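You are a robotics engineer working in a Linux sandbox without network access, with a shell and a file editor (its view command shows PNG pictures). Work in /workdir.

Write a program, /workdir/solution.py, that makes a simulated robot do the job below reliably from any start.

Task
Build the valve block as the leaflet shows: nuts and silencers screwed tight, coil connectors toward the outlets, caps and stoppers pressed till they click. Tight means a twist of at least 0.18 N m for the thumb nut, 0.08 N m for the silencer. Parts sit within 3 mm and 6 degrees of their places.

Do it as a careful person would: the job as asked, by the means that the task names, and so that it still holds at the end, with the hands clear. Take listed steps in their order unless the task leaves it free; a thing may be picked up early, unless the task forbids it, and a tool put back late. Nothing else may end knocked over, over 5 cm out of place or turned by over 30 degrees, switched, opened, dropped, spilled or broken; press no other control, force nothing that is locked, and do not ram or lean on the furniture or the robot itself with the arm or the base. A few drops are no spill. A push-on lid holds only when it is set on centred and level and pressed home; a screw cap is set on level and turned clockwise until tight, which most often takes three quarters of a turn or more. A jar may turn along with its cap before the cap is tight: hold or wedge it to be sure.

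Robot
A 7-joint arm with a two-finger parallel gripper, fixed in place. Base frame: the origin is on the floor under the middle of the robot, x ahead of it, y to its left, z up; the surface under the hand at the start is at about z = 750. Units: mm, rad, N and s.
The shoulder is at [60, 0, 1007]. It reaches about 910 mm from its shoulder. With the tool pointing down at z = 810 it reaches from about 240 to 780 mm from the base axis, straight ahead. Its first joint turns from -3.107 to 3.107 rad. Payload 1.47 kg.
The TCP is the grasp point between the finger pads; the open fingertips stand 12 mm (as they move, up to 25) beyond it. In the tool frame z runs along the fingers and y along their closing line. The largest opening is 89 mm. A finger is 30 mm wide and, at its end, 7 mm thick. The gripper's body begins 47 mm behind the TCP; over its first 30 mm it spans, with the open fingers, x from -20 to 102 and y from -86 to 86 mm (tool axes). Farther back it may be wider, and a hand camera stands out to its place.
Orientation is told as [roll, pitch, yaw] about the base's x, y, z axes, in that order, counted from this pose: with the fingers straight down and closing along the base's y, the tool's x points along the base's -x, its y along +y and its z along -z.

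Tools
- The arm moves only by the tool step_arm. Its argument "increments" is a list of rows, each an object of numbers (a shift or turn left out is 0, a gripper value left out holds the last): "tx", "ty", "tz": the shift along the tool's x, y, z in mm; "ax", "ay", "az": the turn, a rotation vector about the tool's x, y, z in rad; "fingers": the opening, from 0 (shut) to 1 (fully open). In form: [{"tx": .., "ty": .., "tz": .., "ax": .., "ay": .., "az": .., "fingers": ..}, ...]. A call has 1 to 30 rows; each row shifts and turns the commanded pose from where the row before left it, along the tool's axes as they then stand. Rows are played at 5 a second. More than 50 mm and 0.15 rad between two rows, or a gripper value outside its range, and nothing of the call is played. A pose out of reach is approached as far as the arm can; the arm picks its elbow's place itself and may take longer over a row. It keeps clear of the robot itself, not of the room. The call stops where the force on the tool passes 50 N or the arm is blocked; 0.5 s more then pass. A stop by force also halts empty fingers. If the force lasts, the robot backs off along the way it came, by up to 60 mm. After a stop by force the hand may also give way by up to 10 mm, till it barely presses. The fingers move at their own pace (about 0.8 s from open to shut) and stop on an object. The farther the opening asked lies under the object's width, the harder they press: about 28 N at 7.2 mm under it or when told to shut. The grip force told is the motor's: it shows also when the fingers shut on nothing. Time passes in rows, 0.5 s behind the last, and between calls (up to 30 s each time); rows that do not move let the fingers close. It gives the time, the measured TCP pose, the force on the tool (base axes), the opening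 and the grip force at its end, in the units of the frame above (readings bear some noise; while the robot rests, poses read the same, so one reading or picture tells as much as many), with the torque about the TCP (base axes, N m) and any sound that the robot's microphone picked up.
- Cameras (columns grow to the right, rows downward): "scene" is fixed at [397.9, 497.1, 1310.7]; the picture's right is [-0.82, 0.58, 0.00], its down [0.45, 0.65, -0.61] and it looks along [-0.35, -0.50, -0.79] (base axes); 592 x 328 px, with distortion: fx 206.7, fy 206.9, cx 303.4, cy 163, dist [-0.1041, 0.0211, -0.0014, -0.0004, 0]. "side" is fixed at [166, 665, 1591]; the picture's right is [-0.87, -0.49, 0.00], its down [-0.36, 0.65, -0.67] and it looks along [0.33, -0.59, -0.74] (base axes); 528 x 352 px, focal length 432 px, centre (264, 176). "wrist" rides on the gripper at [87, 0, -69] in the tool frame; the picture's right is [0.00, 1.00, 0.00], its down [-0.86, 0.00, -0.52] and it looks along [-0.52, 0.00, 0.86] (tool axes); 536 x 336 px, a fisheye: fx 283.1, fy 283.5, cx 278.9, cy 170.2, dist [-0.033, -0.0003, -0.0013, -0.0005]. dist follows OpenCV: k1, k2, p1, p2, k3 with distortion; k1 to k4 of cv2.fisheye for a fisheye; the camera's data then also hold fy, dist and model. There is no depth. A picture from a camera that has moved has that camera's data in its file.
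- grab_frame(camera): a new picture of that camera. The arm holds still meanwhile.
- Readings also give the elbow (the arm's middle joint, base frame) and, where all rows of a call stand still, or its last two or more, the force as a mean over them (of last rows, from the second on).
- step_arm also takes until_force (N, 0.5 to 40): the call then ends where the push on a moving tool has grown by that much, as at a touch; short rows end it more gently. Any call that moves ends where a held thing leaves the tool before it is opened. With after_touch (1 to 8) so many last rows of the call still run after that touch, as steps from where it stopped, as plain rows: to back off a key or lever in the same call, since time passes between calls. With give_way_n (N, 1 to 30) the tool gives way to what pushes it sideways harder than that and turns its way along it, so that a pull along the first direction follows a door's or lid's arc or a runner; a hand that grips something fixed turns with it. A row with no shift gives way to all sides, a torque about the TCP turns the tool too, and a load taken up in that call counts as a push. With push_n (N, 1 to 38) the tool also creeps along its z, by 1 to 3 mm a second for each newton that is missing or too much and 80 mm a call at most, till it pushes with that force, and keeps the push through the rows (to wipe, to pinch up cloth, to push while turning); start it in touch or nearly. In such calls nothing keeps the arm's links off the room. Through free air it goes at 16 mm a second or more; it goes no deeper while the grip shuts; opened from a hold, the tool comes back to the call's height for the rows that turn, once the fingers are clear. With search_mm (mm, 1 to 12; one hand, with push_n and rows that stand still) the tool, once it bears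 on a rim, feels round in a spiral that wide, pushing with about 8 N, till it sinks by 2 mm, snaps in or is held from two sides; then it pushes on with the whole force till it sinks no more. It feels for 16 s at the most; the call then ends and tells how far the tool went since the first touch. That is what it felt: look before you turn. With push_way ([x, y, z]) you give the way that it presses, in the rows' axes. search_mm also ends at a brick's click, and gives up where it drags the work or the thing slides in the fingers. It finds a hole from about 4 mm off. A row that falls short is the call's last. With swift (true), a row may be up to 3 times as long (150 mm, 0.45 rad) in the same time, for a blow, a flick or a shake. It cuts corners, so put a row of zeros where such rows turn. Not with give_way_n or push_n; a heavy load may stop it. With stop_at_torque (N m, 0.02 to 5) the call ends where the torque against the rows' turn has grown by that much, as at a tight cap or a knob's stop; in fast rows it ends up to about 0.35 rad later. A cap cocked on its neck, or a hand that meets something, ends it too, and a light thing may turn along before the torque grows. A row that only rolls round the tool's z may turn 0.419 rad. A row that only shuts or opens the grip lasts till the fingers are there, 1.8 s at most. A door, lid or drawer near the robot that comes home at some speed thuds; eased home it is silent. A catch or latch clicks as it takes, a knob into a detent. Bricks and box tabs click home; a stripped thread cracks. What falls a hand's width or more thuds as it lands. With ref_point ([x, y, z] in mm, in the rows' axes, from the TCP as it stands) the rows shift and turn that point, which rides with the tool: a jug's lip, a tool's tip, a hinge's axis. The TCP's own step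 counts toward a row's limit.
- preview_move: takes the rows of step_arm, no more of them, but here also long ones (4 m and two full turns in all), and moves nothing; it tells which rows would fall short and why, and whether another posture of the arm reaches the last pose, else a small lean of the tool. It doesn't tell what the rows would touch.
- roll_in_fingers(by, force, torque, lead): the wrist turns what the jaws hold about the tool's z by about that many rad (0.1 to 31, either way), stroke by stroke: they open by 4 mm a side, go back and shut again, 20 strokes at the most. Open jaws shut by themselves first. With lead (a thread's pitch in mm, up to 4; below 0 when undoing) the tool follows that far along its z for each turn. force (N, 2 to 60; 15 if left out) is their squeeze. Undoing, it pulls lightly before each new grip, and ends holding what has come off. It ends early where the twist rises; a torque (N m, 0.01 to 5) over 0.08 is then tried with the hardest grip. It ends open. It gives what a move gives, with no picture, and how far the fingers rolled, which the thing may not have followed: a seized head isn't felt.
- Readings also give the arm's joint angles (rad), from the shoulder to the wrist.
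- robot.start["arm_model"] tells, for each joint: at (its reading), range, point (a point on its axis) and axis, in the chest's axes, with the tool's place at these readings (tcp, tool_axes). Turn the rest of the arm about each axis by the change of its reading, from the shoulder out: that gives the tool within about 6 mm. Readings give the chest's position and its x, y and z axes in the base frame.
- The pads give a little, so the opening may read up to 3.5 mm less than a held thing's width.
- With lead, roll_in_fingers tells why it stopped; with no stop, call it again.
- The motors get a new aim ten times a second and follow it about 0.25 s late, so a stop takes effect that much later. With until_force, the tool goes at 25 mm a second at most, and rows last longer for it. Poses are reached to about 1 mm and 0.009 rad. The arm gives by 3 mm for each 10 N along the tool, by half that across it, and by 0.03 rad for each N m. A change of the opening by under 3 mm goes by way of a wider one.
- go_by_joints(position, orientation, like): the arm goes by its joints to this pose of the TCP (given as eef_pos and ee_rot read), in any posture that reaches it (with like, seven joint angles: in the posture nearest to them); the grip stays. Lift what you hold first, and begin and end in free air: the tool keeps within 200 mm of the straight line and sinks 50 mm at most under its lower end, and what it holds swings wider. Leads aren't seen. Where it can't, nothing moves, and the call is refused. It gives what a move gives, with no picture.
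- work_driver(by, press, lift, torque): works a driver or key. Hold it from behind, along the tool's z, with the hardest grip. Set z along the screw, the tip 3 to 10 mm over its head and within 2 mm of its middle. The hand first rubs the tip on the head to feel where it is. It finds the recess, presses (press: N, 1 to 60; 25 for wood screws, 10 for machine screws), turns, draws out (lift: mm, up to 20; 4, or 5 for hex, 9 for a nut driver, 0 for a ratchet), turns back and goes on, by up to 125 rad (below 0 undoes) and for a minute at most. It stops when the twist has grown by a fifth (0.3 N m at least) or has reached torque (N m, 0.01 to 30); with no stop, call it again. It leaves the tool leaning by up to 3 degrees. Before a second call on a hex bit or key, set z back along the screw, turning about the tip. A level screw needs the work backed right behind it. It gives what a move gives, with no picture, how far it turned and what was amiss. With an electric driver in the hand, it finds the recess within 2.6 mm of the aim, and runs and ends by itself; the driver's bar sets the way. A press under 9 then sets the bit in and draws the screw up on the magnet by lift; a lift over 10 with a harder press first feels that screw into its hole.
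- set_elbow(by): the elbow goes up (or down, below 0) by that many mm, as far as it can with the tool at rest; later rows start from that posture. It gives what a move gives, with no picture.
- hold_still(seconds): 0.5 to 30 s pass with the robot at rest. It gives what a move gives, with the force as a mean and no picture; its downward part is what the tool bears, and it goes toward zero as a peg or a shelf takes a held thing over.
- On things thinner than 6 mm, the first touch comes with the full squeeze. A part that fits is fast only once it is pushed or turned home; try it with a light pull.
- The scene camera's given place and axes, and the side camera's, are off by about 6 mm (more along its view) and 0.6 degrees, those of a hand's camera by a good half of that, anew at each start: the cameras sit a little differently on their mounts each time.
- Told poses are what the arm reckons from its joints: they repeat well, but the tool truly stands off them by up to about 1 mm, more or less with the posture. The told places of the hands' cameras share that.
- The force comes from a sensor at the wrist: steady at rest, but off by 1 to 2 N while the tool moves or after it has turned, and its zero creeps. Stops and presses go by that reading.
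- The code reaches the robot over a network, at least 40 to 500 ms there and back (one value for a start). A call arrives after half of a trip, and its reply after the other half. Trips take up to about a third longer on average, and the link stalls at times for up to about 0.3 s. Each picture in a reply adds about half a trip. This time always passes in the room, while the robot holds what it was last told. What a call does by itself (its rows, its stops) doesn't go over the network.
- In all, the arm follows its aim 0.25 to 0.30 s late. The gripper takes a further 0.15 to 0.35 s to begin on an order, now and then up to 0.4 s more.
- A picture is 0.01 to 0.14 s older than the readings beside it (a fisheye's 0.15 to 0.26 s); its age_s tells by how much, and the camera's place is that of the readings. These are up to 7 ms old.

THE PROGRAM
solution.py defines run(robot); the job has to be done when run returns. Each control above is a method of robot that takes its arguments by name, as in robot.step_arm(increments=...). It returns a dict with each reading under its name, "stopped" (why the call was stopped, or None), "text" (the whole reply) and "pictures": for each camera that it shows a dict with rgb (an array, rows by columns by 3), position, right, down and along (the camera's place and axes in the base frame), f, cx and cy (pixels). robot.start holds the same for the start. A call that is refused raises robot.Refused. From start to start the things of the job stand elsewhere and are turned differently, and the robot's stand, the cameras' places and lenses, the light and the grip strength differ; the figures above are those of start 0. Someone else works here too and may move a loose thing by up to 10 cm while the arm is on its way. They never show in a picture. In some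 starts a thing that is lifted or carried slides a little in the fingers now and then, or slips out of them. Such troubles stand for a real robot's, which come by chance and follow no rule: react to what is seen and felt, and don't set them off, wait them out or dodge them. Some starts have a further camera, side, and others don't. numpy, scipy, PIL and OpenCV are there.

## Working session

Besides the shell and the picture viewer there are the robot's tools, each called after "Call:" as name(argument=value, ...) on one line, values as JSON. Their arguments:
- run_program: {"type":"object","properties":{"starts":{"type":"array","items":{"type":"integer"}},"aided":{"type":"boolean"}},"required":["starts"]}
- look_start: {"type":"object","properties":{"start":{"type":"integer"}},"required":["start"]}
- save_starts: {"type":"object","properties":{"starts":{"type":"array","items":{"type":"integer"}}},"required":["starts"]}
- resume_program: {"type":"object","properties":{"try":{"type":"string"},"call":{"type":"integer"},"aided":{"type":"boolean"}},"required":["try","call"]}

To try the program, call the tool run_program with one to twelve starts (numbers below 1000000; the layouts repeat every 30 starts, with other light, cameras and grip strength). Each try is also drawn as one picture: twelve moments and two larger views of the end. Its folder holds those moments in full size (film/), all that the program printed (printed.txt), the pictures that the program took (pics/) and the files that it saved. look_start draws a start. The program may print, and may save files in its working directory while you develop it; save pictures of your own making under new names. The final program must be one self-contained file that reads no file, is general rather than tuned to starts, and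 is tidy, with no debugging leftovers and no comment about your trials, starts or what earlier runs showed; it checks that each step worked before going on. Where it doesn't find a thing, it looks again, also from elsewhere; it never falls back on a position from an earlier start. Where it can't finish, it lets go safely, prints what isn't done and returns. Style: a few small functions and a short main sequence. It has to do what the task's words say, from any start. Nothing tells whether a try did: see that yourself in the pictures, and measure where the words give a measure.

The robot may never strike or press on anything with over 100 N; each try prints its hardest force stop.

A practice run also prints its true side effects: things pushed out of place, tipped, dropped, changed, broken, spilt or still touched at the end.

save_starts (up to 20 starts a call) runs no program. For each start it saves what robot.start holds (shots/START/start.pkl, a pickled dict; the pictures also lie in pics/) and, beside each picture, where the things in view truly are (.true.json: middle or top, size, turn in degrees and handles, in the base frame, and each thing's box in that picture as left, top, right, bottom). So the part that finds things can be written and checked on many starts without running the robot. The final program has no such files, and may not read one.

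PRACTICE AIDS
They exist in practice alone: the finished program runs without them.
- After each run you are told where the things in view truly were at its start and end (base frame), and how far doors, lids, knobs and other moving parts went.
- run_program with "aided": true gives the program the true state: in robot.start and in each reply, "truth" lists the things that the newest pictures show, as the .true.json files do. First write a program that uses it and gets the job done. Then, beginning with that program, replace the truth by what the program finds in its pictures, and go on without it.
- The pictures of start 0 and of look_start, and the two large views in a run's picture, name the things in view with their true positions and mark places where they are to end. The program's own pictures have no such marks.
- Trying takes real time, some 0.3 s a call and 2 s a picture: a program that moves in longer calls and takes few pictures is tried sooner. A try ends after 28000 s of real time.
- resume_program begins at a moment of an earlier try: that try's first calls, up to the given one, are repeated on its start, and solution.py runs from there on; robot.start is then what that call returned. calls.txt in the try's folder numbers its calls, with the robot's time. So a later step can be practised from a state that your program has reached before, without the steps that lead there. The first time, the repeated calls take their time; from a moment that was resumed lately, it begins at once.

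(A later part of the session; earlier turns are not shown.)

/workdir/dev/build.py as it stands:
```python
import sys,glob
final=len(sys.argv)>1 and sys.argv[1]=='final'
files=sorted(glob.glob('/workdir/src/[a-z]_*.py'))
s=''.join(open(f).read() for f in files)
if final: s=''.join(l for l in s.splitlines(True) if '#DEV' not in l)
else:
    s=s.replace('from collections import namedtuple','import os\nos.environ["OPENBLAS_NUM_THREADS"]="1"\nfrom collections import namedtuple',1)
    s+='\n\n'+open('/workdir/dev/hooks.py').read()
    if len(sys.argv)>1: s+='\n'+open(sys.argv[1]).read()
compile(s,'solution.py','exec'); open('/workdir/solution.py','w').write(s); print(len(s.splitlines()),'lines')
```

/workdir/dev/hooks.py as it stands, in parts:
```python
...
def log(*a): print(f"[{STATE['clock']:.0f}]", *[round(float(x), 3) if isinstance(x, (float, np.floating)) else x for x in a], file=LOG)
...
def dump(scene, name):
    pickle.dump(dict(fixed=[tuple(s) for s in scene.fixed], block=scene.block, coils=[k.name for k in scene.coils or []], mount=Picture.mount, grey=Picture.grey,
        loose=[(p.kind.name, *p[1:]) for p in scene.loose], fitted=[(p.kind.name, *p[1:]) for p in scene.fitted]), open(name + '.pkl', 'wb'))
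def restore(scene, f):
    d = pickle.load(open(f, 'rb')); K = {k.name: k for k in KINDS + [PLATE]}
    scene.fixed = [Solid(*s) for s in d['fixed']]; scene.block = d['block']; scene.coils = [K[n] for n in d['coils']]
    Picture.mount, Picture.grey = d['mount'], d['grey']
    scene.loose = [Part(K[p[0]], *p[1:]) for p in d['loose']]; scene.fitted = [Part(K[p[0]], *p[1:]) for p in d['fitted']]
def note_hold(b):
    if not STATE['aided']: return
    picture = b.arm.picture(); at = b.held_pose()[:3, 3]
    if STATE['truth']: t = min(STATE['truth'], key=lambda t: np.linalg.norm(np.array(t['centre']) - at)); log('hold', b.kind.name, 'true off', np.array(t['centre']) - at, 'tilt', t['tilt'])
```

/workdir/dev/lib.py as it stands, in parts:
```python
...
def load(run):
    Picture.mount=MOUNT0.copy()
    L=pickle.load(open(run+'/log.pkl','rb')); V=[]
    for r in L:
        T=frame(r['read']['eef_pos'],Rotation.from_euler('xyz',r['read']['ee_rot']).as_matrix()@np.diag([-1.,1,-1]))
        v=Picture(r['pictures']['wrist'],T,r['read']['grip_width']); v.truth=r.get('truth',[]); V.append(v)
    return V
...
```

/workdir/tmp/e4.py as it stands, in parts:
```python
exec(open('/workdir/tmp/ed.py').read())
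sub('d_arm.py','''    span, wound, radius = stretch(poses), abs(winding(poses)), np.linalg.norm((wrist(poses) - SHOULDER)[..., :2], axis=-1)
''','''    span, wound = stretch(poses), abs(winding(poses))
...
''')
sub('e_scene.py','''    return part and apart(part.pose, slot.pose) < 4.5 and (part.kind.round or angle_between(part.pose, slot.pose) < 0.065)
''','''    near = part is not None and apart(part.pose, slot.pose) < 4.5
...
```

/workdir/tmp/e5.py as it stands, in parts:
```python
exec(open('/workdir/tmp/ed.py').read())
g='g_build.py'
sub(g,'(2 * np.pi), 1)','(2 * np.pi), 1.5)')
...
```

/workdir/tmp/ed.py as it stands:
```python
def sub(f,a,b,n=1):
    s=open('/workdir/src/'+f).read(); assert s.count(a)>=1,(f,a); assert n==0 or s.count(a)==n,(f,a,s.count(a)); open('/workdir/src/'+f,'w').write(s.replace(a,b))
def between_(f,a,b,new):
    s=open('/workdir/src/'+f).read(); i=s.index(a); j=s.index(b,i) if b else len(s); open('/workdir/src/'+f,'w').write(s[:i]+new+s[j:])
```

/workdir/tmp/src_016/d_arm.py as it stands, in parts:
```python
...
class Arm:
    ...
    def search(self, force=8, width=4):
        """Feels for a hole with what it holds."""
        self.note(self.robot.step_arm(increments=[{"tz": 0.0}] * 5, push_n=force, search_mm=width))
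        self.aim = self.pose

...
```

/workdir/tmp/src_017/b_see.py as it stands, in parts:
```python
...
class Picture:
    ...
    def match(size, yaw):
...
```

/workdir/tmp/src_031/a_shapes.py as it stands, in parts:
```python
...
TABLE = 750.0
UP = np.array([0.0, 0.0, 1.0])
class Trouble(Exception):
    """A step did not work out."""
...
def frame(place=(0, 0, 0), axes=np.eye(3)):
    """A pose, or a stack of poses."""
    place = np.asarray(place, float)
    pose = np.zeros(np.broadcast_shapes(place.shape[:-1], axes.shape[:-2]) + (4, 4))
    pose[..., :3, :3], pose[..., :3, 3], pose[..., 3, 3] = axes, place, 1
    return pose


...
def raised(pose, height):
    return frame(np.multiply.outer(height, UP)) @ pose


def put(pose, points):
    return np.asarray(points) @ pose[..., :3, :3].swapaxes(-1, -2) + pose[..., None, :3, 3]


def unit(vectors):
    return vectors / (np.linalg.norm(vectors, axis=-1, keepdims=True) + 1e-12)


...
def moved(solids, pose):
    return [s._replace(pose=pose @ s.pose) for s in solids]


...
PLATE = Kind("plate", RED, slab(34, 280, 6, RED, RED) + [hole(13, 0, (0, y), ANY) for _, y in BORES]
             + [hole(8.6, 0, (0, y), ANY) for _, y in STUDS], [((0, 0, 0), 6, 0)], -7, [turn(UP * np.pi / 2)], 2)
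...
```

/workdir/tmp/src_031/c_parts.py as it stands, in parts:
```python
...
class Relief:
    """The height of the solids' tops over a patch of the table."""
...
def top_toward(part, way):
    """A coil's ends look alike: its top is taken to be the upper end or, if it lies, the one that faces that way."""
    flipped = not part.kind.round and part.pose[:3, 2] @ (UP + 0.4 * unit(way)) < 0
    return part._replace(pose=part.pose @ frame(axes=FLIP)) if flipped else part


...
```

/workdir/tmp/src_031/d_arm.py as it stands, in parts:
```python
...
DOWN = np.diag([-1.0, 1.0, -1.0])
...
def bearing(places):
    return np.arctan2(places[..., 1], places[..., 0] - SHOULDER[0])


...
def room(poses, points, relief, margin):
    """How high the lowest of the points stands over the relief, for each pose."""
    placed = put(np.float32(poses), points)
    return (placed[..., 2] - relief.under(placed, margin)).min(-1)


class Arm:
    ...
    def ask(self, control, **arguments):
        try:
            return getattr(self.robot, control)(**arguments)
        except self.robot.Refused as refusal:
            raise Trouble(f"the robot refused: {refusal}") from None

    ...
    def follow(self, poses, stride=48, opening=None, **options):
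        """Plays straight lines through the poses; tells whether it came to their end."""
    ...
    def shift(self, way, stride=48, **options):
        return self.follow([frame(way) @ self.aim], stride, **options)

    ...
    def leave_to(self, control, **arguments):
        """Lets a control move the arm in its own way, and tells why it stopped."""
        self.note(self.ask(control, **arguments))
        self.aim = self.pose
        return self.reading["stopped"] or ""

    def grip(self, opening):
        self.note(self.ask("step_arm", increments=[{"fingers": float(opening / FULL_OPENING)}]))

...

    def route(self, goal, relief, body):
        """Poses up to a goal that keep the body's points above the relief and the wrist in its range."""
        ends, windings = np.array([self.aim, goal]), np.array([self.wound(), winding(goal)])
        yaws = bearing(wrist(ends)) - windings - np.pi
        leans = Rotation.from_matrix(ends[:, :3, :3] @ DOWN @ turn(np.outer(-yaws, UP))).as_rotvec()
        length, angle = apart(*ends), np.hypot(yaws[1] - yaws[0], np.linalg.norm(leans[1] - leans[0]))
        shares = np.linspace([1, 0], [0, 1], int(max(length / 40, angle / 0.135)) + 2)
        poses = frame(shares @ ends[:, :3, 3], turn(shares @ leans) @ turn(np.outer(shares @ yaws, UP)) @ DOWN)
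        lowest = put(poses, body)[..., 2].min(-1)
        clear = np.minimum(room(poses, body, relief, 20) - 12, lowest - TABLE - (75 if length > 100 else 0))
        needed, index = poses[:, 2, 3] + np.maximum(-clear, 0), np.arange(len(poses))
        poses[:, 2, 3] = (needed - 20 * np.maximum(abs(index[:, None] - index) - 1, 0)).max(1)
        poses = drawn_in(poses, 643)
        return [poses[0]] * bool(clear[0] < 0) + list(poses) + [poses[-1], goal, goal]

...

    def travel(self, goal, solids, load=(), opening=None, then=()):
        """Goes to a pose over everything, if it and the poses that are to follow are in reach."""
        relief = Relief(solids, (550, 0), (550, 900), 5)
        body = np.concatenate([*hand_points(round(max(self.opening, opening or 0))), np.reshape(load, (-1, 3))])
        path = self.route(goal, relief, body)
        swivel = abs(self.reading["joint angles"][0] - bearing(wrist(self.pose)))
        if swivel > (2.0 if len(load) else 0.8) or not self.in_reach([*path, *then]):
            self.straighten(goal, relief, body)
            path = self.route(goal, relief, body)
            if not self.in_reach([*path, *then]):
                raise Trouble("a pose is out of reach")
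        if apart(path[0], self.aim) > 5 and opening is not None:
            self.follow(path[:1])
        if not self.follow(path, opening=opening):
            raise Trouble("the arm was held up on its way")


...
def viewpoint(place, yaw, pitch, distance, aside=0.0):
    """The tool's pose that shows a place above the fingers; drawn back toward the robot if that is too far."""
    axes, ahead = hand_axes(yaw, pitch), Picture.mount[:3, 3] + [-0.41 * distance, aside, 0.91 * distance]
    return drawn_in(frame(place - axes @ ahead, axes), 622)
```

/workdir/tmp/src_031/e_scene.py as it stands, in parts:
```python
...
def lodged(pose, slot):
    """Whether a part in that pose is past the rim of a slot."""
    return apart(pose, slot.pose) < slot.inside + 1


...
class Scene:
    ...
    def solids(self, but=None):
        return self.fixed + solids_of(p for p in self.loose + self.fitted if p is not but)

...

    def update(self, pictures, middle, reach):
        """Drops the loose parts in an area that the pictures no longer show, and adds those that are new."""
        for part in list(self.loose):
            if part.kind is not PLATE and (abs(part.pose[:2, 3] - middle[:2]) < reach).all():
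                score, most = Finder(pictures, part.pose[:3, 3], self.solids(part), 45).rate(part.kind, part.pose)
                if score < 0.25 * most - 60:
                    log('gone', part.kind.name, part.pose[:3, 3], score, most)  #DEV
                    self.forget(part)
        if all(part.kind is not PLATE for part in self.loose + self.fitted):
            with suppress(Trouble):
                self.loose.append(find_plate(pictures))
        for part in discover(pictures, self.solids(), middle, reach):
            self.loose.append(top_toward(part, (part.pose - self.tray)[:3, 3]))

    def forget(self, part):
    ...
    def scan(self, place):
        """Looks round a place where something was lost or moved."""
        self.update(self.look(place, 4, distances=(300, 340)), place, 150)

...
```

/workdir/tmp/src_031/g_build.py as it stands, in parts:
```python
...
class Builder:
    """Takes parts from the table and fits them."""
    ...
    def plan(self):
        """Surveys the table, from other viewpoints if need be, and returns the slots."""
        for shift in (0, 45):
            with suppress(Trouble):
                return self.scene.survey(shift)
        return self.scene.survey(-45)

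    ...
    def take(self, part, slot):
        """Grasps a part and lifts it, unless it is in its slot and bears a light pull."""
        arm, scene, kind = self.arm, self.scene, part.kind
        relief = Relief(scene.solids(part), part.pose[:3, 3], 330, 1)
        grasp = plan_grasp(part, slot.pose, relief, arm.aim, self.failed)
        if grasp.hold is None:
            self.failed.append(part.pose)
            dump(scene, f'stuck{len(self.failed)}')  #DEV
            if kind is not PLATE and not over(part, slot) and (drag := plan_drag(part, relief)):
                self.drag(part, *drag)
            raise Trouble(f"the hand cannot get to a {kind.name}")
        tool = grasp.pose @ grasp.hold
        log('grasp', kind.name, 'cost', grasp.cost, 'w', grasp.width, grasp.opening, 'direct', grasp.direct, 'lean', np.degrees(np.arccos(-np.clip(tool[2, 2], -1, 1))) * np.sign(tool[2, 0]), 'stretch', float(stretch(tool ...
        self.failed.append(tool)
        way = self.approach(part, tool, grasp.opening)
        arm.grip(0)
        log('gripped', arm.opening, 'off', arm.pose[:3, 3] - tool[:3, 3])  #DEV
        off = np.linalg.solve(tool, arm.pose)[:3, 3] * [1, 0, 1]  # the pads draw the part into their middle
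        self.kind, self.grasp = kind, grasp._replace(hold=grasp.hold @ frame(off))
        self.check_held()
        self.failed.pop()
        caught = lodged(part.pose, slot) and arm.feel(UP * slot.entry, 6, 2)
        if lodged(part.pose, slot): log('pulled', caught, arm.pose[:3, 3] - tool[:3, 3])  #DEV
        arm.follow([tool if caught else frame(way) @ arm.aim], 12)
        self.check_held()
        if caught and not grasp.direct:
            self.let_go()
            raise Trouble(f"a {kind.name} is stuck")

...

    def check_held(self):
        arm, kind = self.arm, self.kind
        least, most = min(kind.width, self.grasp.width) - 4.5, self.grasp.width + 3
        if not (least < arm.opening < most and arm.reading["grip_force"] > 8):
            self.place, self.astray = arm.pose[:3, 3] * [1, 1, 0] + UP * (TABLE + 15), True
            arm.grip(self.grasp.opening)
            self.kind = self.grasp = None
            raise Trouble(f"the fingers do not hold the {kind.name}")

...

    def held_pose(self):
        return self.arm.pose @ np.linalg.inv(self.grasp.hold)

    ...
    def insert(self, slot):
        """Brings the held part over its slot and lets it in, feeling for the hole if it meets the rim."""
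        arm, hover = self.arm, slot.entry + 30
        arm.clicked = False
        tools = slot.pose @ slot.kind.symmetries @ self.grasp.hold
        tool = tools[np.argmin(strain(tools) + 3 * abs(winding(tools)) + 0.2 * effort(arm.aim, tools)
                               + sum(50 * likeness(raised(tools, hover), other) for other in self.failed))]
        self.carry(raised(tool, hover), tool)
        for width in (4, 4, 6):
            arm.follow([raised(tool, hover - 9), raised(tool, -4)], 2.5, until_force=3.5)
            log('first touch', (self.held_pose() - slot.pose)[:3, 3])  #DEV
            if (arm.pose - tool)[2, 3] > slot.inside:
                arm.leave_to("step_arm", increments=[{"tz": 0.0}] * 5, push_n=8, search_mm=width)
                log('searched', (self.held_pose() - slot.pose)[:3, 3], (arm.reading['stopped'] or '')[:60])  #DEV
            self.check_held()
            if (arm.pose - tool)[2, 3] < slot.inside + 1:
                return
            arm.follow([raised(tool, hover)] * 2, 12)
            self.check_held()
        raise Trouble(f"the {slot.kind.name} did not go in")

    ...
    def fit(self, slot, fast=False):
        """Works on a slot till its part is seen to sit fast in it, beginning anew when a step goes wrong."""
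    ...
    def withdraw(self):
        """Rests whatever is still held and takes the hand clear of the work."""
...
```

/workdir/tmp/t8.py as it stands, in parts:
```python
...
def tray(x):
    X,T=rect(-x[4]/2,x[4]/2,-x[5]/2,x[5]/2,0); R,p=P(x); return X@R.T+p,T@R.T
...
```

View /workdir/start0/pics/000_side.png

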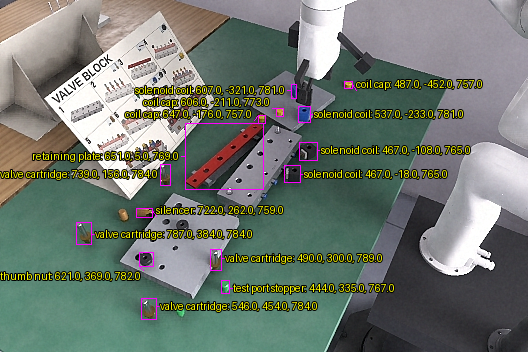

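```bash
cd /workdir; cat > tmp/slipcases.py <<'E'
import glob,re,sys,json,numpy as np
vec=lambda s: [float(v) for v in re.findall(r'-?\d+\.?\d*',s)]
cases=[]
for f in sorted(glob.glob('runs/032*/log.txt')):
    L=open(f).read().split('\n'); run=f.split('/')[1]
    calls=[l.split() for l in open(f.replace('log.txt','calls.txt'))]
    for i,l in enumerate(L):
        m=re.search(r'\[(\d+)\] TROUBLE the fingers do not hold the (.*)',l)
        if not m: continue
        j=max(k for k in range(i) if ' grasp ' in L[k] and not L[k].startswith('   .'))
        gi=next((k for k in range(j,i) if 'gripped' in L[k]),None)
        w=float(re.search(r' w (\S+)',L[j]).group(1))
        tg=int(re.match(r'\[(\d+)',L[gi]).group(1))
        pose=lambda s: vec(s[:s.index('F')].replace('. [','['))
        after=[pose(L[k]) for k in range(gi,i) if L[k].startswith('   . [')]
        near=[c for c in calls if abs(float(c[1])-tg)<6]
        n=min((c for c in calls if c[3]=='step_arm'),key=lambda c:abs(float(c[1])-tg))
        cases.append(dict(run=run,call=int(n[0])-1,kind=m.group(2),w=w,at=pose(L[gi-2]),after=after))
        print(run,m.group(2),w,'t',tg,'call',int(n[0])-1,[(c[0],c[1],c[3][:4]) for c in near],after[0][:3],after[-1][:3])
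json.dump(cases,open('tmp/cases.json','w'))
E
python3 tmp/slipcases.py
cat > tmp/t_slip.py <<'E'
def run(robot):
    import json
    b = Builder(robot); s = b.scene; arm = b.arm
    under = float(open('/workdir/tmp/under.txt').read())
    case = min(json.load(open('/workdir/tmp/cases.json')), key=lambda c: np.linalg.norm(np.array(c['at'][:3]) - arm.pose[:3, 3]))
    print(case['run'], case['kind'], 'off', np.array(case['at'][:3]) - arm.pose[:3, 3], 'open', arm.opening, 'under', under)
    restore(s, f"/workdir/runs/{case['run']}/s0.pkl"); s.loose = []
    P = lambda v: frame(v[:3], Rotation.from_euler('xyz', v[3:6]).as_matrix() @ DOWN)
    say = lambda t: print(t, arm.reading['clock'], arm.reading['eef_pos'], 'w', arm.opening, 'F', arm.reading['grip_force'], (arm.reading['stopped'] or '')[:50])
    arm.grip(max(case['w'] - under, 0)); say('gripped')
    if arm.follow([P(case['after'][0])], 12):
        say('lifted')
        goal = P(case['after'][-1]); way = (goal - arm.aim)[:3, 3] * [1, 1, 0]
        goal = frame(unit(way) * 60) @ goal
        goal[2, 3] = max(goal[2, 3], 865)
        arm.ask("preview_move", increments=[{"tz": 0.0}])
        arm.follow(arm.route(goal, Relief(s.solids(), (550, 0), (550, 900), 5), np.array([[0, 0, 42.]])))
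    say('carried')
    arm.leave_to('hold_still', seconds=3); say('end')
    arm.shift(UP * 60)
    with suppress(Trouble): arm.travel(viewpoint(np.array(case['at'][:3]), bearing(np.array(case['at'][:3])) - np.pi, 0.2, 330), s.solids())
    shot = robot.grab_frame(camera='wrist')
    print('from', case['at'][:3])
    for t in shot.get('truth', []):
        if case['kind'].split()[-1] in t['name']: print(t['name'], t['centre'], t['yaw'], t['tilt'])
E
python3 dev/build.py tmp/t_slip.py; echo 3.5 > tmp/under.txt
```

```text
032_start222 black coil 30.0 t 1296 call 534 [('532', '1290.9', 'step'), ('533', '1291.1', 'grab'), ('534', '1293.6', 'step'), ('535', '1295.7', 'step'), ('536', '1297.0', 'step'), ('537', '1297.2', 'prev'), ('538', '1300.0', 'step'), ('539', '1301.5', 'step'), ('540', '1301.7', 'grab')] [556.4, -291.1, 834.3] [599.9, -50.6, 893.0]
032_start223 plate 34.0 t 281 call 184 [('182', '277.6', 'step'), ('183', '277.7', 'grab'), ('184', '279.4', 'step'), ('185', '281.4', 'step'), ('186', '282.9', 'step'), ('187', '284.3', 'step'), ('188', '284.5', 'prev')] [645.0, 75.5, 811.5] [645.0, 75.5, 811.3]
032_start223 stopper 16.0 t 1014 call 389 [('386', '1008.2', 'prev'), ('387', '1010.2', 'step'), ('388', '1010.3', 'grab'), ('389', '1012.6', 'step'), ('390', '1013.9', 'step'), ('391', '1015.1', 'step'), ('392', '1015.3', 'prev'), ('393', '1018.4', 'step'), ('394', '1019.6', 'step'), ('395', '1019.7', 'grab')] [410.0, 294.9, 822.9] [517.2, 24.3, 868.2]
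032_start224 black coil 30.0 t 1624 call 654 [('652', '1619.3', 'step'), ('653', '1619.7', 'grab'), ('654', '1622.3', 'step'), ('655', '1624.3', 'step'), ('656', '1625.7', 'step'), ('657', '1626.0', 'prev'), ('658', '1629.1', 'step')] [496.3, -391.2, 833.5] [535.2, -105.3, 880.2]
032_start224 cap 21.0 t 1931 call 843 [('841', '1926.5', 'step'), ('842', '1926.8', 'grab'), ('843', '1929.2', 'step'), ('844', '1930.6', 'step'), ('845', '1932.1', 'step'), ('846', '1933.5', 'step'), ('847', '1933.9', 'prev')] [454.4, 40.1, 802.9] [454.6, 40.1, 802.8]
032_start224 cap 21.0 t 2027 call 899 [('897', '2022.9', 'step'), ('898', '2023.2', 'grab'), ('899', '2025.8', 'step'), ('900', '2027.2', 'step'), ('901', '2028.7', 'step'), ('902', '2030.3', 'step'), ('903', '2030.7', 'prev')] [424.2, 312.5, 811.2] [424.3, 312.7, 811.2]
032_start226 blue coil 30.0 t 1019 call 398 [('396', '1014.5', 'step'), ('397', '1014.6', 'grab'), ('398', '1017.1', 'step'), ('399', '1018.9', 'step'), ('400', '1020.5', 'step'), ('401', '1020.8', 'prev'), ('402', '1023.6', 'step'), ('403', '1023.7', 'grab'), ('404', '1023.9', 'prev')] [534.4, -80.7, 808.3] [534.4, -80.7, 808.3]
032_start228 cartridge 12.0 t 193 call 124 [('122', '189.2', 'step'), ('123', '189.3', 'grab'), ('124', '192.0', 'step'), ('125', '193.4', 'step'), ('126', '194.9', 'step'), ('127', '196.4', 'step'), ('128', '196.5', 'prev')] [436.8, 163.1, 818.5] [436.9, 163.2, 818.4]
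032_start228 silencer 18.0 t 893 call 354 [('352', '889.1', 'step'), ('353', '889.2', 'grab'), ('354', '891.9', 'step'), ('355', '893.2', 'step'), ('356', '894.6', 'step'), ('357', '894.9', 'prev'), ('358', '897.8', 'step')] [695.2, 372.2, 827.6] [411.5, 327.7, 864.5]
032_start228 black coil 30.0 t 1309 call 587 [('585', '1305.1', 'step'), ('586', '1305.2', 'grab'), ('587', '1307.9', 'step'), ('588', '1309.2', 'step'), ('589', '1310.6', 'step'), ('590', '1311.0', 'prev'), ('591', '1314.8', 'step')] [355.1, -364.2, 820.3] [383.9, -396.0, 815.7]
032_start231 black coil 45.178 t 1297 call 512 [('510', '1291.7', 'step'), ('511', '1291.9', 'grab'), ('512', '1295.0', 'step'), ('513', '1297.0', 'step'), ('514', '1298.5', 'step'), ('515', '1299.1', 'prev'), ('516', '1301.3', 'step')] [763.1, -409.2, 819.7] [641.9, -340.4, 857.3]
1711 lines
```

Call:
resume_program(try="032_start231", call=512, aided=true)

```text
start 231: the program ran to its end; ended at 1311 s after 9 calls; force stops 0; side effects: none; picture: runs/033_start231/film.png
truly, at the start (base frame, mm): valve cartridge middle [573.0, 440.0, 784.0], turned -53.0 degrees; solenoid coil middle [771.0, -403.0, 765.0], turned 150.0 degrees; valve cartridge middle [716.0, 178.0, 784.0], turned 52.0 degrees; solenoid coil middle [625.0, -324.0, 781.0], turned 48.0 degrees; valve cartridge middle [757.0, 435.0, 784.0], turned 95.0 degrees; solenoid coil middle [803.0, -321.0, 765.0], turned 145.0 degrees; valve cartridge middle [451.0, 220.0, 784.0], turned 163.0 degrees; solenoid coil middle [702.0, -445.0, 765.0], turned -134.0 degrees; retaining plate middle [704.0, 4.0, 769.0], turned -94.0 degrees; coil cap middle [667.0, -165.0, 757.0], turned -177.0 degrees; coil cap middle [773.0, -52.0, 757.0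], turned 118.0 degrees; coil cap middle [499.0, -336.0, 757.0], turned -18.0 degrees; coil cap middle [595.0, -418.0, 757.0], turned 3.0 degrees; thumb nut middle [608.0, 390.0, 782.0], turned 180.0 degrees; silencer middle [501.0, 354.0, 768.0], turned -147.0 degrees; test port stopper middle [513.0, 10.0, 767.0], turned 8.0 degrees
truly, at the end (base frame, mm): valve cartridge middle [616.0, 27.0, 798.0], turned -120.0 degrees; solenoid coil middle [857.0, -366.0, 765.0], turned -95.0 degrees; valve cartridge middle [616.0, -81.0, 798.0], turned -20.0 degrees; solenoid coil middle [610.0, -81.0, 807.0], turned -90.0 degrees; valve cartridge middle [616.0, 81.0, 798.0], turned 84.0 degrees; solenoid coil middle [610.0, -27.0, 807.0], turned -89.0 degrees; valve cartridge middle [616.0, -27.0, 798.0], turned -159.0 degrees; solenoid coil middle [610.0, 27.0, 807.0], turned -89.0 degrees; retaining plate middle [616.0, -1.0, 789.0], turned -90.0 degrees; coil cap middle [667.0, -165.0, 757.0], turned -177.0 degrees; coil cap middle [773.0, -52.0, 757.0], turned 118.0 degrees; coil cap middle [499.0, -336.0, 757.0], turned -18.0 degrees; coil cap middle [595.0, -418.0, 757.0], turned 3.0 degrees; thumb nut middle [616.0, 124.0, 800.0], turned 19.0 degrees; silencer middle [568.0, 108.0, 795.0], turned 122.0 degrees; test port stopper middle [568.0, 27.0, 785.0], turned -37.0 degrees
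032_start231 black coil off [ 0.  -0.4 -0.3] open 57.2 under 3.5
gripped 1296.5 [763.3, -409.2, 780.2] w 44.8 F 10.7 
lifted 1298.0 [763.4, -409.1, 819.6] w 44.8 F 11.2 
carried 1300.4 [654.5, -346.6, 857.6] w 41.6 F 0.1 stopped in row 8: the held thing left the tool; th
end 1304.2 [655.8, -349.7, 858.7] w 41.6 F 0.1 
from [763.1, -408.9, 779.2]
solenoid coil [857.0, -366.0, 765.0] -95.0 90
solenoid coil [610.0, -81.0, 807.0] -90.0 0
solenoid coil [610.0, -27.0, 807.0] -89.0 0
solenoid coil [610.0, 27.0, 807.0] -89.0 0
coil cap [667.0, -165.0, 757.0] -177.0 0
coil cap [773.0, -52.0, 757.0] 118.0 0
coil cap [499.0, -336.0, 757.0] -18.0 0
coil cap [595.0, -418.0, 757.0] 3.0 0
```

```bash
cd /workdir; echo 1.8 > tmp/under.txt
```

```text
(no output)
```

Call:
resume_program(try="032_start231", call=512, aided=true)

```text
start 231: the program ran to its end; ended at 1310 s after 7 calls; force stops 0; side effects: none; picture: runs/034_start231/film.png
truly, at the start (base frame, mm): valve cartridge middle [573.0, 440.0, 784.0], turned -53.0 degrees; solenoid coil middle [771.0, -403.0, 765.0], turned 150.0 degrees; valve cartridge middle [716.0, 178.0, 784.0], turned 52.0 degrees; solenoid coil middle [625.0, -324.0, 781.0], turned 48.0 degrees; valve cartridge middle [757.0, 435.0, 784.0], turned 95.0 degrees; solenoid coil middle [803.0, -321.0, 765.0], turned 145.0 degrees; valve cartridge middle [451.0, 220.0, 784.0], turned 163.0 degrees; solenoid coil middle [702.0, -445.0, 765.0], turned -134.0 degrees; retaining plate middle [704.0, 4.0, 769.0], turned -94.0 degrees; coil cap middle [667.0, -165.0, 757.0], turned -177.0 degrees; coil cap middle [773.0, -52.0, 757.0], turned 118.0 degrees; coil cap middle [499.0, -336.0, 757.0], turned -18.0 degrees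; coil cap middle [595.0, -418.0, 757.0], turned 3.0 degrees; thumb nut middle [608.0, 390.0, 782.0], turned 180.0 degrees; silencer middle [501.0, 354.0, 768.0], turned -147.0 degrees; test port stopper middle [513.0, 10.0, 767.0], turned 8.0 degrees
truly, at the end (base frame, mm): valve cartridge middle [616.0, 27.0, 798.0], turned -120.0 degrees; solenoid coil middle [769.0, -403.0, 765.0], turned 135.0 degrees; valve cartridge middle [616.0, -81.0, 798.0], turned -20.0 degrees; solenoid coil middle [610.0, -81.0, 807.0], turned -90.0 degrees; valve cartridge middle [616.0, 81.0, 798.0], turned 84.0 degrees; solenoid coil middle [610.0, -27.0, 807.0], turned -89.0 degrees; valve cartridge middle [616.0, -27.0, 798.0], turned -159.0 degrees; solenoid coil middle [610.0, 27.0, 807.0], turned -89.0 degrees; retaining plate middle [616.0, -1.0, 789.0], turned -90.0 degrees; coil cap middle [667.0, -165.0, 757.0], turned -177.0 degrees; coil cap middle [773.0, -52.0, 757.0], turned 118.0 degrees; coil cap middle [499.0, -336.0, 757.0], turned -18.0 degrees; coil cap middle [595.0, -418.0, 757.0], turned 3.0 degrees; thumb nut middle [616.0, 124.0, 800.0], turned 19.0 degrees; silencer middle [568.0, 108.0, 795.0], turned 122.0 degrees; test port stopper middle [568.0, 27.0, 785.0], turned -37.0 degrees
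032_start231 black coil off [ 0.  -0.4 -0.3] open 57.2 under 1.8
gripped 1297.1 [763.3, -409.1, 780.2] w 44.8 F 4.0 
carried 1298.6 [762.6, -409.1, 801.9] w 43.2 F 0.0 stopped in row 4: the held thing left the tool; th
end 1302.2 [762.3, -409.1, 801.7] w 43.2 F 0.0 
from [763.1, -408.9, 779.2]
solenoid coil [769.0, -403.0, 765.0] 135.0 0
solenoid coil [610.0, -81.0, 807.0] -90.0 0
solenoid coil [610.0, -27.0, 807.0] -89.0 0
solenoid coil [610.0, 27.0, 807.0] -89.0 0
coil cap [667.0, -165.0, 757.0] -177.0 0
coil cap [773.0, -52.0, 757.0] 118.0 0
coil cap [499.0, -336.0, 757.0] -18.0 0
coil cap [595.0, -418.0, 757.0] 3.0 0
```

```bash
cd /workdir; echo 3.0 > tmp/under.txt
```

```text
(no output)
```

Call:
resume_program(try="032_start222", call=534, aided=true)

```text
start 222: the program ran to its end; ended at 1308 s after 9 calls; force stops 0; side effects: none; picture: runs/035_start222/film.png
truly, at the start (base frame, mm): valve cartridge middle [454.0, 56.0, 784.0], turned -91.0 degrees; solenoid coil middle [555.0, -285.0, 781.0], turned -146.0 degrees; valve cartridge middle [762.0, 136.0, 784.0], turned -180.0 degrees; solenoid coil middle [668.0, -500.0, 765.0], turned 24.0 degrees; valve cartridge middle [428.0, 349.0, 784.0], turned 24.0 degrees; solenoid coil middle [734.0, -225.0, 767.0], turned 26.0 degrees; valve cartridge middle [836.0, 194.0, 784.0], turned 103.0 degrees; solenoid coil middle [558.0, -357.0, 781.0], turned 39.0 degrees; retaining plate middle [710.0, -50.0, 769.0], turned -90.0 degrees; coil cap middle [784.0, -204.0, 757.0], turned 169.0 degrees; coil cap middle [521.0, -189.0, 757.0], turned -160.0 degrees; coil cap middle [632.0, -205.0, 757.0], turned 70.0 degrees; thumb nut middle [572.0, 285.0, 782.0], turned -90.0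 degrees; silencer middle [661.0, 45.0, 759.0], turned 89.0 degrees; test port stopper middle [750.0, 264.0, 767.0], turned -39.0 degrees; thumb nut middle [649.0, 287.0, 782.0], turned -118.0 degrees
truly, at the end (base frame, mm): valve cartridge middle [616.0, -131.0, 798.0], turned 134.0 degrees; solenoid coil middle [524.0, -173.0, 765.0], turned -161.0 degrees; valve cartridge middle [616.0, -77.0, 798.0], turned -165.0 degrees; solenoid coil middle [610.0, -24.0, 807.0], turned -90.0 degrees; valve cartridge middle [616.0, 31.0, 798.0], turned -21.0 degrees; solenoid coil middle [610.0, -77.0, 807.0], turned -90.0 degrees; valve cartridge middle [616.0, -23.0, 798.0], turned 77.0 degrees; solenoid coil middle [610.0, -131.0, 807.0], turned -90.0 degrees; retaining plate middle [616.0, -51.0, 789.0], turned -90.0 degrees; coil cap middle [654.0, -51.0, 757.0], turned 142.0 degrees; coil cap middle [784.0, -204.0, 757.0], turned 169.0 degrees; coil cap middle [472.0, -158.0, 757.0], turned 153.0 degrees; coil cap middle [632.0, -205.0, 757.0], turned 70.0 degrees; thumb nut middle [616.0, -174.0, 800.0], turned 89.0 degrees; silencer middle [568.0, -158.0, 795.0], turned 57.0 degrees; test port stopper middle [568.0, -23.0, 785.0], turned -118.0 degrees
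032_start222 black coil off [ 0.2 -0.1  0.1] open 42.5 under 3.0
gripped 1295.0 [556.9, -291.0, 806.0] w 30.0 F 10.7 
lifted 1296.3 [556.8, -291.6, 834.9] w 30.0 F 10.1 
carried 1299.2 [600.8, -44.1, 889.7] w 27.2 F 0.0 stopped in row 10: the held thing left the tool; t
end 1302.9 [600.4, -48.7, 890.1] w 27.2 F 0.0 
from [556.2, -290.8, 805.4]
solenoid coil [524.0, -173.0, 765.0] -161.0 0
solenoid coil [610.0, -24.0, 807.0] -90.0 0
solenoid coil [610.0, -77.0, 807.0] -90.0 0
solenoid coil [610.0, -131.0, 807.0] -90.0 0
coil cap [654.0, -51.0, 757.0] 142.0 0
coil cap [784.0, -204.0, 757.0] 169.0 0
coil cap [472.0, -158.0, 757.0] 153.0 0
coil cap [632.0, -205.0, 757.0] 70.0 0
```

```bash
cd /workdir; cat tmp/under.txt; ls runs | tail -4; diff -rq src tmp/src_031; uptime
```

```text
3.0
032_start233
033_start231
034_start231
035_start222
 23:34:06 up 17:25,  0 users,  load average: 0.00, 0.00, 0.00
```

```bash
cd /workdir; grep -n "def top_toward" -A10 src/c_parts.py; grep -n "def solids_of" -A4 src/*.py; grep -n "class Relief" -A32 src/*.py; grep -h "gripped" -B1 runs/032*/log.txt | grep -o "w [0-9.]* [0-9.]* J" | awk '{print int($2), $3}' | sort -n | awk '{n[$1]++; if(!($1 in lo)||$2<lo[$1])lo[$1]=$2; if($2>hi[$1])hi[$1]=$2} END{for(k in n) print k,n[k],lo[k],hi[k]}' | sort -n
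```

```text
240:def top_toward(part, way):
241-    """A coil's ends look alike: its top is taken to be the upper end or, if it lies, the one that faces that way."""
242-    flipped = not part.kind.round and part.pose[:3, 2] @ (UP + 0.4 * unit(way)) < 0
243-    return part._replace(pose=part.pose @ frame(axes=FLIP)) if flipped else part
244-
245-
246-def seeds(pictures, solids, middle, reach):
247-    """Paints and places where the pictures agree on some part that is not yet known, likeliest first."""
248-    relief = Relief(solids, middle, np.add(reach, 10), CELL)
249-    cells = grid(*[c + spread(r, CELL) for c, r in zip(middle[:2], np.broadcast_to(reach, 2))], [0])[:, :, 0]
250-    floor = np.minimum(relief.under(cells), TABLE + 45)
src/c_parts.py:269:def solids_of(parts):
src/c_parts.py-270-    return [s for part in parts for s in moved(part.kind.solids, part.pose)]
src/c_parts.py-271-
src/c_parts.py-272-
src/c_parts.py-273-def discover(pictures, solids, middle, reach):
src/c_parts.py:5:class Relief:
src/c_parts.py-6-    """The height of the solids' tops over a patch of the table."""
src/c_parts.py-7-
src/c_parts.py-8-    def __init__(self, solids, middle, reach, cell):
src/c_parts.py-9-        self.cell, self.corner = cell, np.asarray(middle)[:2] - reach
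src/c_parts.py-10-        count = np.broadcast_to(np.ceil(2 * np.asarray(reach) / cell).astype(int) + 1, 2)
src/c_parts.py-11-        self.heights = np.full(count, TABLE, np.float32)
src/c_parts.py-12-        for s in solids:
src/c_parts.py-13-            box_reach = (abs(s.pose[:3, :3]) @ s.half)[:2]
src/c_parts.py-14-            low, high = (np.clip((s.pose[:2, 3] + k * box_reach - self.corner) / cell + 1 + k, 0, count).astype(int)
src/c_parts.py-15-                         for k in (-1, 1))
src/c_parts.py-16-            if s.paint != MAT and (high > low).all():
src/c_parts.py-17-                cells = grid(range(low[0], high[0]), range(low[1], high[1]), [0])[:, :, 0] * cell
src/c_parts.py-18-                window = self.heights[low[0]:high[0], low[1]:high[1]]
src/c_parts.py-19-                np.maximum(window, 1200 - cast([s], cells + [*self.corner, 1200], -UP)[0], out=window)
src/c_parts.py-20-        self.widened = {}
src/c_parts.py-21-
src/c_parts.py-22-    def under(self, points, margin=0):
src/c_parts.py-23-        """The greatest height within the margin of each point; the least, if the margin is below 0."""
src/c_parts.py-24-        if margin not in self.widened:
src/c_parts.py-25-            size = 2 * round(abs(margin) / self.cell) + 1
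src/c_parts.py-26-            disc = cv2.getStructuringElement(cv2.MORPH_ELLIPSE, (size, size))
src/c_parts.py-27-            self.widened[margin] = (cv2.dilate if margin > 0 else cv2.erode)(self.heights, disc)
src/c_parts.py-28-        row, column = (np.clip((points[..., i] - self.corner[i]) / self.cell + 0.5, 0, self.heights.shape[i] - 1)
src/c_parts.py-29-                       .astype(np.int32) for i in (0, 1))
src/c_parts.py-30-        return self.widened[margin][row, column]
src/c_parts.py-31-
src/c_parts.py-32-
src/c_parts.py-33-Model = namedtuple("Model", "points normals paints tangents ways shown")
src/c_parts.py-34-
src/c_parts.py-35-
src/c_parts.py-36-@cache
src/c_parts.py-37-def model(kind, step):
11 27 20.6 28.2
12 41 20.3 28.4
15 12 23.0 28.4
16 17 20.4 28.1
17 5 20.8 28.3
18 32 21.0 28.5
20 58 21.1 28.6
27 20 21.0 28.4
28 4 22.9 28.1
29 16 20.5 28.2
30 52 22.1 28.4
33 1 27.9 27.9
34 12 21.4 28.2
36 1 27.4 27.4
42 1 28.6 28.6
44 3 27.7 28.3
```

```bash
cd /workdir; cp -r src tmp/src_035; python3 - <<'E'
exec(open('/workdir/tmp/ed.py').read())
sub('d_arm.py','''    def route(self, goal, relief, body):
        """Poses up to a goal that keep the body's points above the relief and the wrist in its range."""
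''','''    def route(self, goal, relief, body, floor=None):
        """Poses up to a goal that keep the body's points above the relief and the wrist in its range.

        With a floor they stay as low over it as the ends allow.
        """
''')
sub('d_arm.py','''        lowest = put(poses, body)[..., 2].min(-1)
        clear = np.minimum(room(poses, body, relief, 20) - 12, lowest - TABLE - (75 if length > 100 else 0))
''','''        if floor:
            poses[1:-1, 2, 3] = ends[:, 2, 3].min()
        over_floor = put(poses, body)[..., 2].min(-1) - ((floor or TABLE + 75) if length > 100 else TABLE)
        clear = np.minimum(room(poses, body, relief, 20) - 12, over_floor)
''')
sub('d_arm.py','load=(), opening=None, then=()):','load=(), opening=None, then=(), floor=None):')
sub('d_arm.py','path = self.route(goal, relief, body)','path = self.route(goal, relief, body, floor)',2)
sub('g_build.py','''        if lodged(part.pose, slot): log('pulled', caught, arm.pose[:3, 3] - tool[:3, 3])  #DEV
''','''        if lodged(part.pose, slot): log('pulled', caught, arm.pose[:3, 3] - tool[:3, 3])  #DEV
        if kind is not PLATE and not caught:
            arm.grip(arm.opening - 3.8)  # half the squeeze is enough to carry a small part
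''')
between_('g_build.py','    def check_held(self):','    def held_pose','''    def check_held(self, lag=0):
        """A part that is gone will be sought under the hand, or by that lag back toward where it was taken."""
        arm, kind = self.arm, self.kind
        least, most = min(kind.width, self.grasp.width) - 4.5, self.grasp.width + 3
        if not (least < arm.opening < most and arm.reading["grip_force"] > 5):
            under = np.r_[arm.pose[:2, 3], TABLE + 15]
            back = (self.place - under) * [1, 1, 0]
            self.place, self.astray = under + unit(back) * min(lag, np.linalg.norm(back)), True
            arm.grip(self.grasp.opening)
            self.kind = self.grasp = None
            raise Trouble(f"the fingers do not hold the {kind.name}")

    def carry(self, tool, then):
        """Takes the held part to a pose, low but higher than any loose part, since those may have been moved."""
        load = put(np.linalg.inv(self.grasp.hold), self.kind.points[::4])
        floor = 6 + max([TABLE + 20] + [put(part.pose, part.kind.points)[:, 2].max() for part in self.scene.loose])
        self.failed.append(tool)
        try:
            self.arm.travel(tool, self.scene.solids(), load, then=[then], floor=floor)
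        finally:
            self.check_held(lag=110)
        self.failed.pop()
        note_hold(self)  #DEV

''')
sub('g_build.py','''        self.carry(raised(tool, hover), tool)
        for width''','''        self.carry(raised(tool, hover), tool)
        arm.grip(0)
        for width''')
sub('e_scene.py','''    def update(self, pictures, middle, reach):
        """Drops the loose parts in an area that the pictures no longer show, and adds those that are new."""
''','''    def update(self, pictures, middle, reach, source=None):
        """Drops the loose parts in an area that the pictures no longer show, and adds those that are new.

        A coil that lies is taken to have toppled away from the source, or else from the tray.
        """
''')
sub('e_scene.py','''            self.loose.append(top_toward(part, (part.pose - self.tray)[:3, 3]))
''','''            self.loose.append(top_toward(part, part.pose[:3, 3] - (self.tray[:3, 3] if source is None else source)))
''')
sub('e_scene.py','distances=(300, 340)), place, 150)','distances=(300, 340)), place, 150, source=place)')
E
cat > tmp/t_short.py <<'E'
def run(robot):
    b = Builder(robot); plan = b.plan()
    for slot in plan[:2]: b.fit(slot)
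    b.withdraw()
E
python3 dev/build.py tmp/t_short.py
```

```text
1706 lines
```

Call:
run_program(starts=[130], aided=true)

```text
start 130: the program ran to its end; ended at 156 s after 91 calls; force stops 0; side effects: none; picture: runs/036_start130/film.png
truly, at the start (base frame, mm): valve cartridge middle [754.0, 367.0, 784.0], turned 0.0 degrees; solenoid coil middle [438.0, -90.0, 765.0], turned 131.0 degrees; valve cartridge middle [721.0, 428.0, 784.0], turned -107.0 degrees; solenoid coil middle [522.0, -450.0, 765.0], turned 7.0 degrees; valve cartridge middle [393.0, 236.0, 784.0], turned 14.0 degrees; solenoid coil middle [668.0, -282.0, 781.0], turned 101.0 degrees; valve cartridge middle [710.0, 175.0, 784.0], turned 124.0 degrees; solenoid coil middle [509.0, -256.0, 781.0], turned -28.0 degrees; retaining plate middle [660.0, 0.0, 769.0], turned -90.0 degrees; coil cap middle [705.0, -40.0, 757.0], turned 177.0 degrees; coil cap middle [565.0, -394.0, 773.0], turned -179.0 degrees; coil cap middle [663.0, -430.0, 757.0], turned -78.0 degrees; coil cap middle [618.0, -392.0, 773.0], turned 39.0 degrees; thumb nut middle [521.0, 211.0, 782.0], turned -37.0 degrees; silencer middle [613.0, 96.0, 768.0], turned -179.0 degrees; test port stopper middle [598.0, -63.0, 767.0], turned 151.0 degrees
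truly, at the end (base frame, mm): valve cartridge middle [754.0, 367.0, 784.0], turned 0.0 degrees; solenoid coil middle [438.0, -90.0, 765.0], turned 131.0 degrees; valve cartridge middle [721.0, 428.0, 784.0], turned -107.0 degrees; solenoid coil middle [522.0, -450.0, 765.0], turned 7.0 degrees; valve cartridge middle [566.0, -27.0, 798.0], turned -24.0 degrees; solenoid coil middle [668.0, -282.0, 781.0], turned 101.0 degrees; valve cartridge middle [566.0, -81.0, 798.0], turned 49.0 degrees; solenoid coil middle [509.0, -256.0, 781.0], turned -28.0 degrees; retaining plate middle [660.0, 0.0, 769.0], turned -90.0 degrees; coil cap middle [705.0, -40.0, 757.0], turned 177.0 degrees; coil cap middle [565.0, -394.0, 773.0], turned -179.0 degrees; coil cap middle [663.0, -430.0, 757.0], turned -78.0 degrees; coil cap middle [618.0, -392.0, 773.0], turned 39.0 degrees; thumb nut middle [521.0, 211.0, 782.0], turned -37.0 degrees; silencer middle [613.0, 96.0, 768.0], turned -179.0 degrees; test port stopper middle [598.0, -63.0, 767.0], turned 151.0 degrees
```

```bash
cd /workdir; f=$(ls -d runs/036*)/log.txt; awk '/grasp/{p=1} p' $f | grep -v "picture" | cut -c1-190 | head -70
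```

```text
[78] grasp cartridge cost 7.161 w 12.0 24.0 direct True lean 0.0 stretch 599.779 wind -0.915
   . [709.9, 175.1, 857.2] [0.0, 0.002, -1.963] F [2.2, 1.0, 0.3] Tz 0.01 w 24.0 0.0 J [ 0.2  0.8  0.1  1.1 -0.1  1.2 -0.9]  
[83] stayed 534.061 1141.361 TRUE cartridge [710.0, 175.0, 784.0] y124.0 t0
   . [709.8, 175.0, 817.5] [0.0, 0.002, -1.963] F [-0.1, 0.0, 0.1] Tz 0.0 w 24.0 0.0 J [ 0.2  0.9  0.1  1.2 -0.1  1.1 -0.9]  
   . [709.8, 175.1, 817.7] [0.0, 0.002, -1.963] F [-0.2, 0.1, 0.2] Tz 0.0 w 11.5 25.0 J [ 0.2  0.9  0.1  1.2 -0.1  1.1 -0.9]  
[88] gripped 11.5 off [-0.05  0.22 -0.28]
   . [709.8, 175.1, 817.7] [0.0, 0.002, -1.963] F [-0.4, -0.1, -0.2] Tz 0.0 w 11.5 10.8 J [ 0.2  0.9  0.1  1.2 -0.1  1.1 -0.9]  
   . [710.0, 174.7, 857.3] [0.0, 0.002, -1.963] F [0.0, -0.3, -0.7] Tz -0.01 w 11.5 10.5 J [ 0.2  0.8  0.1  1.1 -0.1  1.2 -0.9]  
   . [565.1, -80.7, 880.0] [0.003, 0.002, 3.012] F [0.3, -0.1, -0.5] Tz 0.01 w 11.5 10.8 J [-0.   0.2 -0.2  2.   0.   0.9 -0.1]  
[95] hold cartridge true off [ 0.03 -0.21 -0.3 ] tilt 0
   . [565.2, -80.5, 879.9] [0.003, 0.002, 3.012] F [0.4, -0.1, -0.6] Tz 0.01 w 11.5 25.1 J [-0.   0.2 -0.2  2.   0.   0.9 -0.1]  
   . [565.8, -81.2, 831.9] [0.003, 0.002, 3.012] F [-0.1, 0.4, 0.2] Tz 0.0 w 11.5 24.6 J [-0.   0.3 -0.2  2.1  0.1  0.8 -0.1] stopped in row 22: the force on the tool changed b 
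[103] first touch [ 0.33 -0.26  0.2 ]
   . [565.8, -81.2, 831.9] [0.003, 0.002, 3.012] F [0.0, 0.3, -0.2] Tz 0.0 w 20.8 0.1 J [-0.   0.3 -0.2  2.1  0.1  0.8 -0.1]  
   . [565.2, -80.6, 877.5] [0.003, 0.002, 3.012] F [0.1, 0.1, 0.0] Tz 0.0 w 20.8 0.0 J [-0.   0.2 -0.2  2.   0.   0.9 -0.1]  
   . [490.8, -128.3, 881.6] [-0.002, 0.396, 2.733] F [-0.7, 0.4, -0.6] Tz 0.01 w 20.8 0.1 J [-0.1 -0.1 -0.2  2.6 -0.3  0.3  0.3]  
   . [509.8, -8.2, 881.8] [0.002, 0.399, -3.063] F [-0.8, 0.1, -0.5] Tz 0.0 w 20.8 0.1 J [ 0.2 -0.1 -0.2  2.6  0.   0.3 -0.2]  
[112] SITS? cartridge [ 0.03 -0.22 -1.33] turn 0 q 0.49 TRUE cartridge [566.0, -81.0, 798.0] y49.0 t0
   . [394.0, 238.6, 882.1] [-0.002, -0.152, 3.037] F [0.4, 0.4, 0.1] Tz 0.01 w 20.8 0.2 J [0.4 0.  0.2 2.3 0.1 1.  0.6]  
   . [334.6, 287.6, 882.6] [-0.002, -0.15, -2.281] F [0.1, -0.2, 0.3] Tz -0.01 w 20.8 0.1 J [ 0.5 -0.   0.3  2.3 -0.   1.  -0. ]  
[121] refit cartridge [392.33 235.67 784.  ] moved [ 0.17 -0.71  0.  ] st 0 q 0.377 TRUE cartridge [393.0, 236.0, 784.0] y14.0 t0
[121] grasp cartridge cost 7.163 w 12.0 24.0 direct True lean -0.0 stretch 336.438 wind -0.037
   . [392.3, 235.7, 856.7] [0.0, -0.004, -2.485] F [0.1, 0.3, 0.1] Tz 0.0 w 24.0 0.1 J [ 0.4 -0.   0.2  2.4  0.   0.8 -0. ]  
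[124] stayed 468.282 1143.707 TRUE cartridge [393.0, 236.0, 784.0] y14.0 t0
   . [392.8, 235.9, 817.8] [0.0, -0.004, -2.485] F [0.0, 0.2, 0.2] Tz 0.0 w 24.0 0.1 J [ 0.4  0.1  0.2  2.5 -0.   0.6 -0. ]  
   . [392.8, 236.0, 818.1] [0.0, -0.004, -2.485] F [0.3, 0.2, 0.1] Tz 0.0 w 12.2 24.6 J [ 0.4  0.1  0.2  2.5 -0.   0.6 -0. ]  
[129] gripped 12.2 off [0.47 0.33 0.12]
   . [392.8, 235.9, 818.1] [0.0, -0.004, -2.485] F [0.0, 0.2, 0.1] Tz 0.0 w 12.2 8.6 J [ 0.4  0.1  0.2  2.5 -0.   0.6 -0. ]  
   . [392.1, 235.9, 856.6] [0.0, -0.002, -2.485] F [0.0, -0.2, -0.9] Tz 0.0 w 12.2 8.6 J [ 0.4 -0.   0.2  2.4  0.   0.8 -0. ]  
   . [564.7, -27.1, 879.3] [-0.002, 0.0, 3.142] F [0.2, 0.2, -0.4] Tz 0.0 w 12.2 9.1 J [ 0.1  0.2 -0.1  2.   0.   0.9 -0.1]  
[136] hold cartridge true off [0.88 0.03 0.8 ] tilt 0
   . [564.7, -27.1, 879.2] [-0.002, 0.0, 3.142] F [0.1, 0.4, -0.8] Tz 0.0 w 12.2 24.4 J [ 0.1  0.2 -0.1  2.   0.   0.9 -0.1]  
   . [566.2, -27.1, 831.6] [-0.002, 0.0, 3.142] F [-0.1, 0.1, 0.4] Tz 0.0 w 12.2 24.7 J [ 0.1  0.3 -0.1  2.1  0.1  0.8 -0.1] stopped in row 22: the force on the tool changed b 
[144] first touch [ 0.24 -0.01 -0.5 ]
   . [566.2, -27.1, 831.6] [-0.002, 0.0, 3.142] F [-0.3, -0.3, 0.2] Tz 0.0 w 20.8 0.1 J [ 0.1  0.3 -0.1  2.1  0.1  0.8 -0.1]  
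   . [565.9, -27.3, 876.8] [-0.002, 0.002, 3.142] F [0.1, -0.2, 0.0] Tz 0.0 w 20.8 0.1 J [ 0.1  0.2 -0.1  2.   0.   0.9 -0.1]  
   . [496.6, -82.2, 881.2] [-0.003, 0.398, 2.847] F [-0.9, 0.3, -0.5] Tz 0.01 w 20.8 0.1 J [-0.  -0.1 -0.2  2.6 -0.2  0.3  0.3]  
   . [502.5, 39.2, 881.4] [0.001, 0.399, -2.958] F [-0.7, 0.1, -0.4] Tz 0.0 w 20.8 0.0 J [ 0.3 -0.2 -0.2  2.6  0.   0.3 -0.1]  
[154] SITS? cartridge [ 0.45 -0.31 -1.61] turn 0 q 0.498 TRUE cartridge [566.0, -27.0, 798.0] y-24.0 t0
   . [501.8, 39.6, 980.2] [0.003, 0.399, -2.958] F [-0.9, 0.3, -0.1] Tz -0.01 w 20.8 0.0 J [ 0.2 -0.4 -0.2  2.5 -0.   0.6 -0.1]  
```

```bash
cd /workdir; sed -i 's/arm.grip(arm.opening - 3.8)/arm.grip(arm.opening - 4.2)/' src/g_build.py; python3 dev/build.py; cp -r src tmp/src_037
```

```text
1701 lines
```

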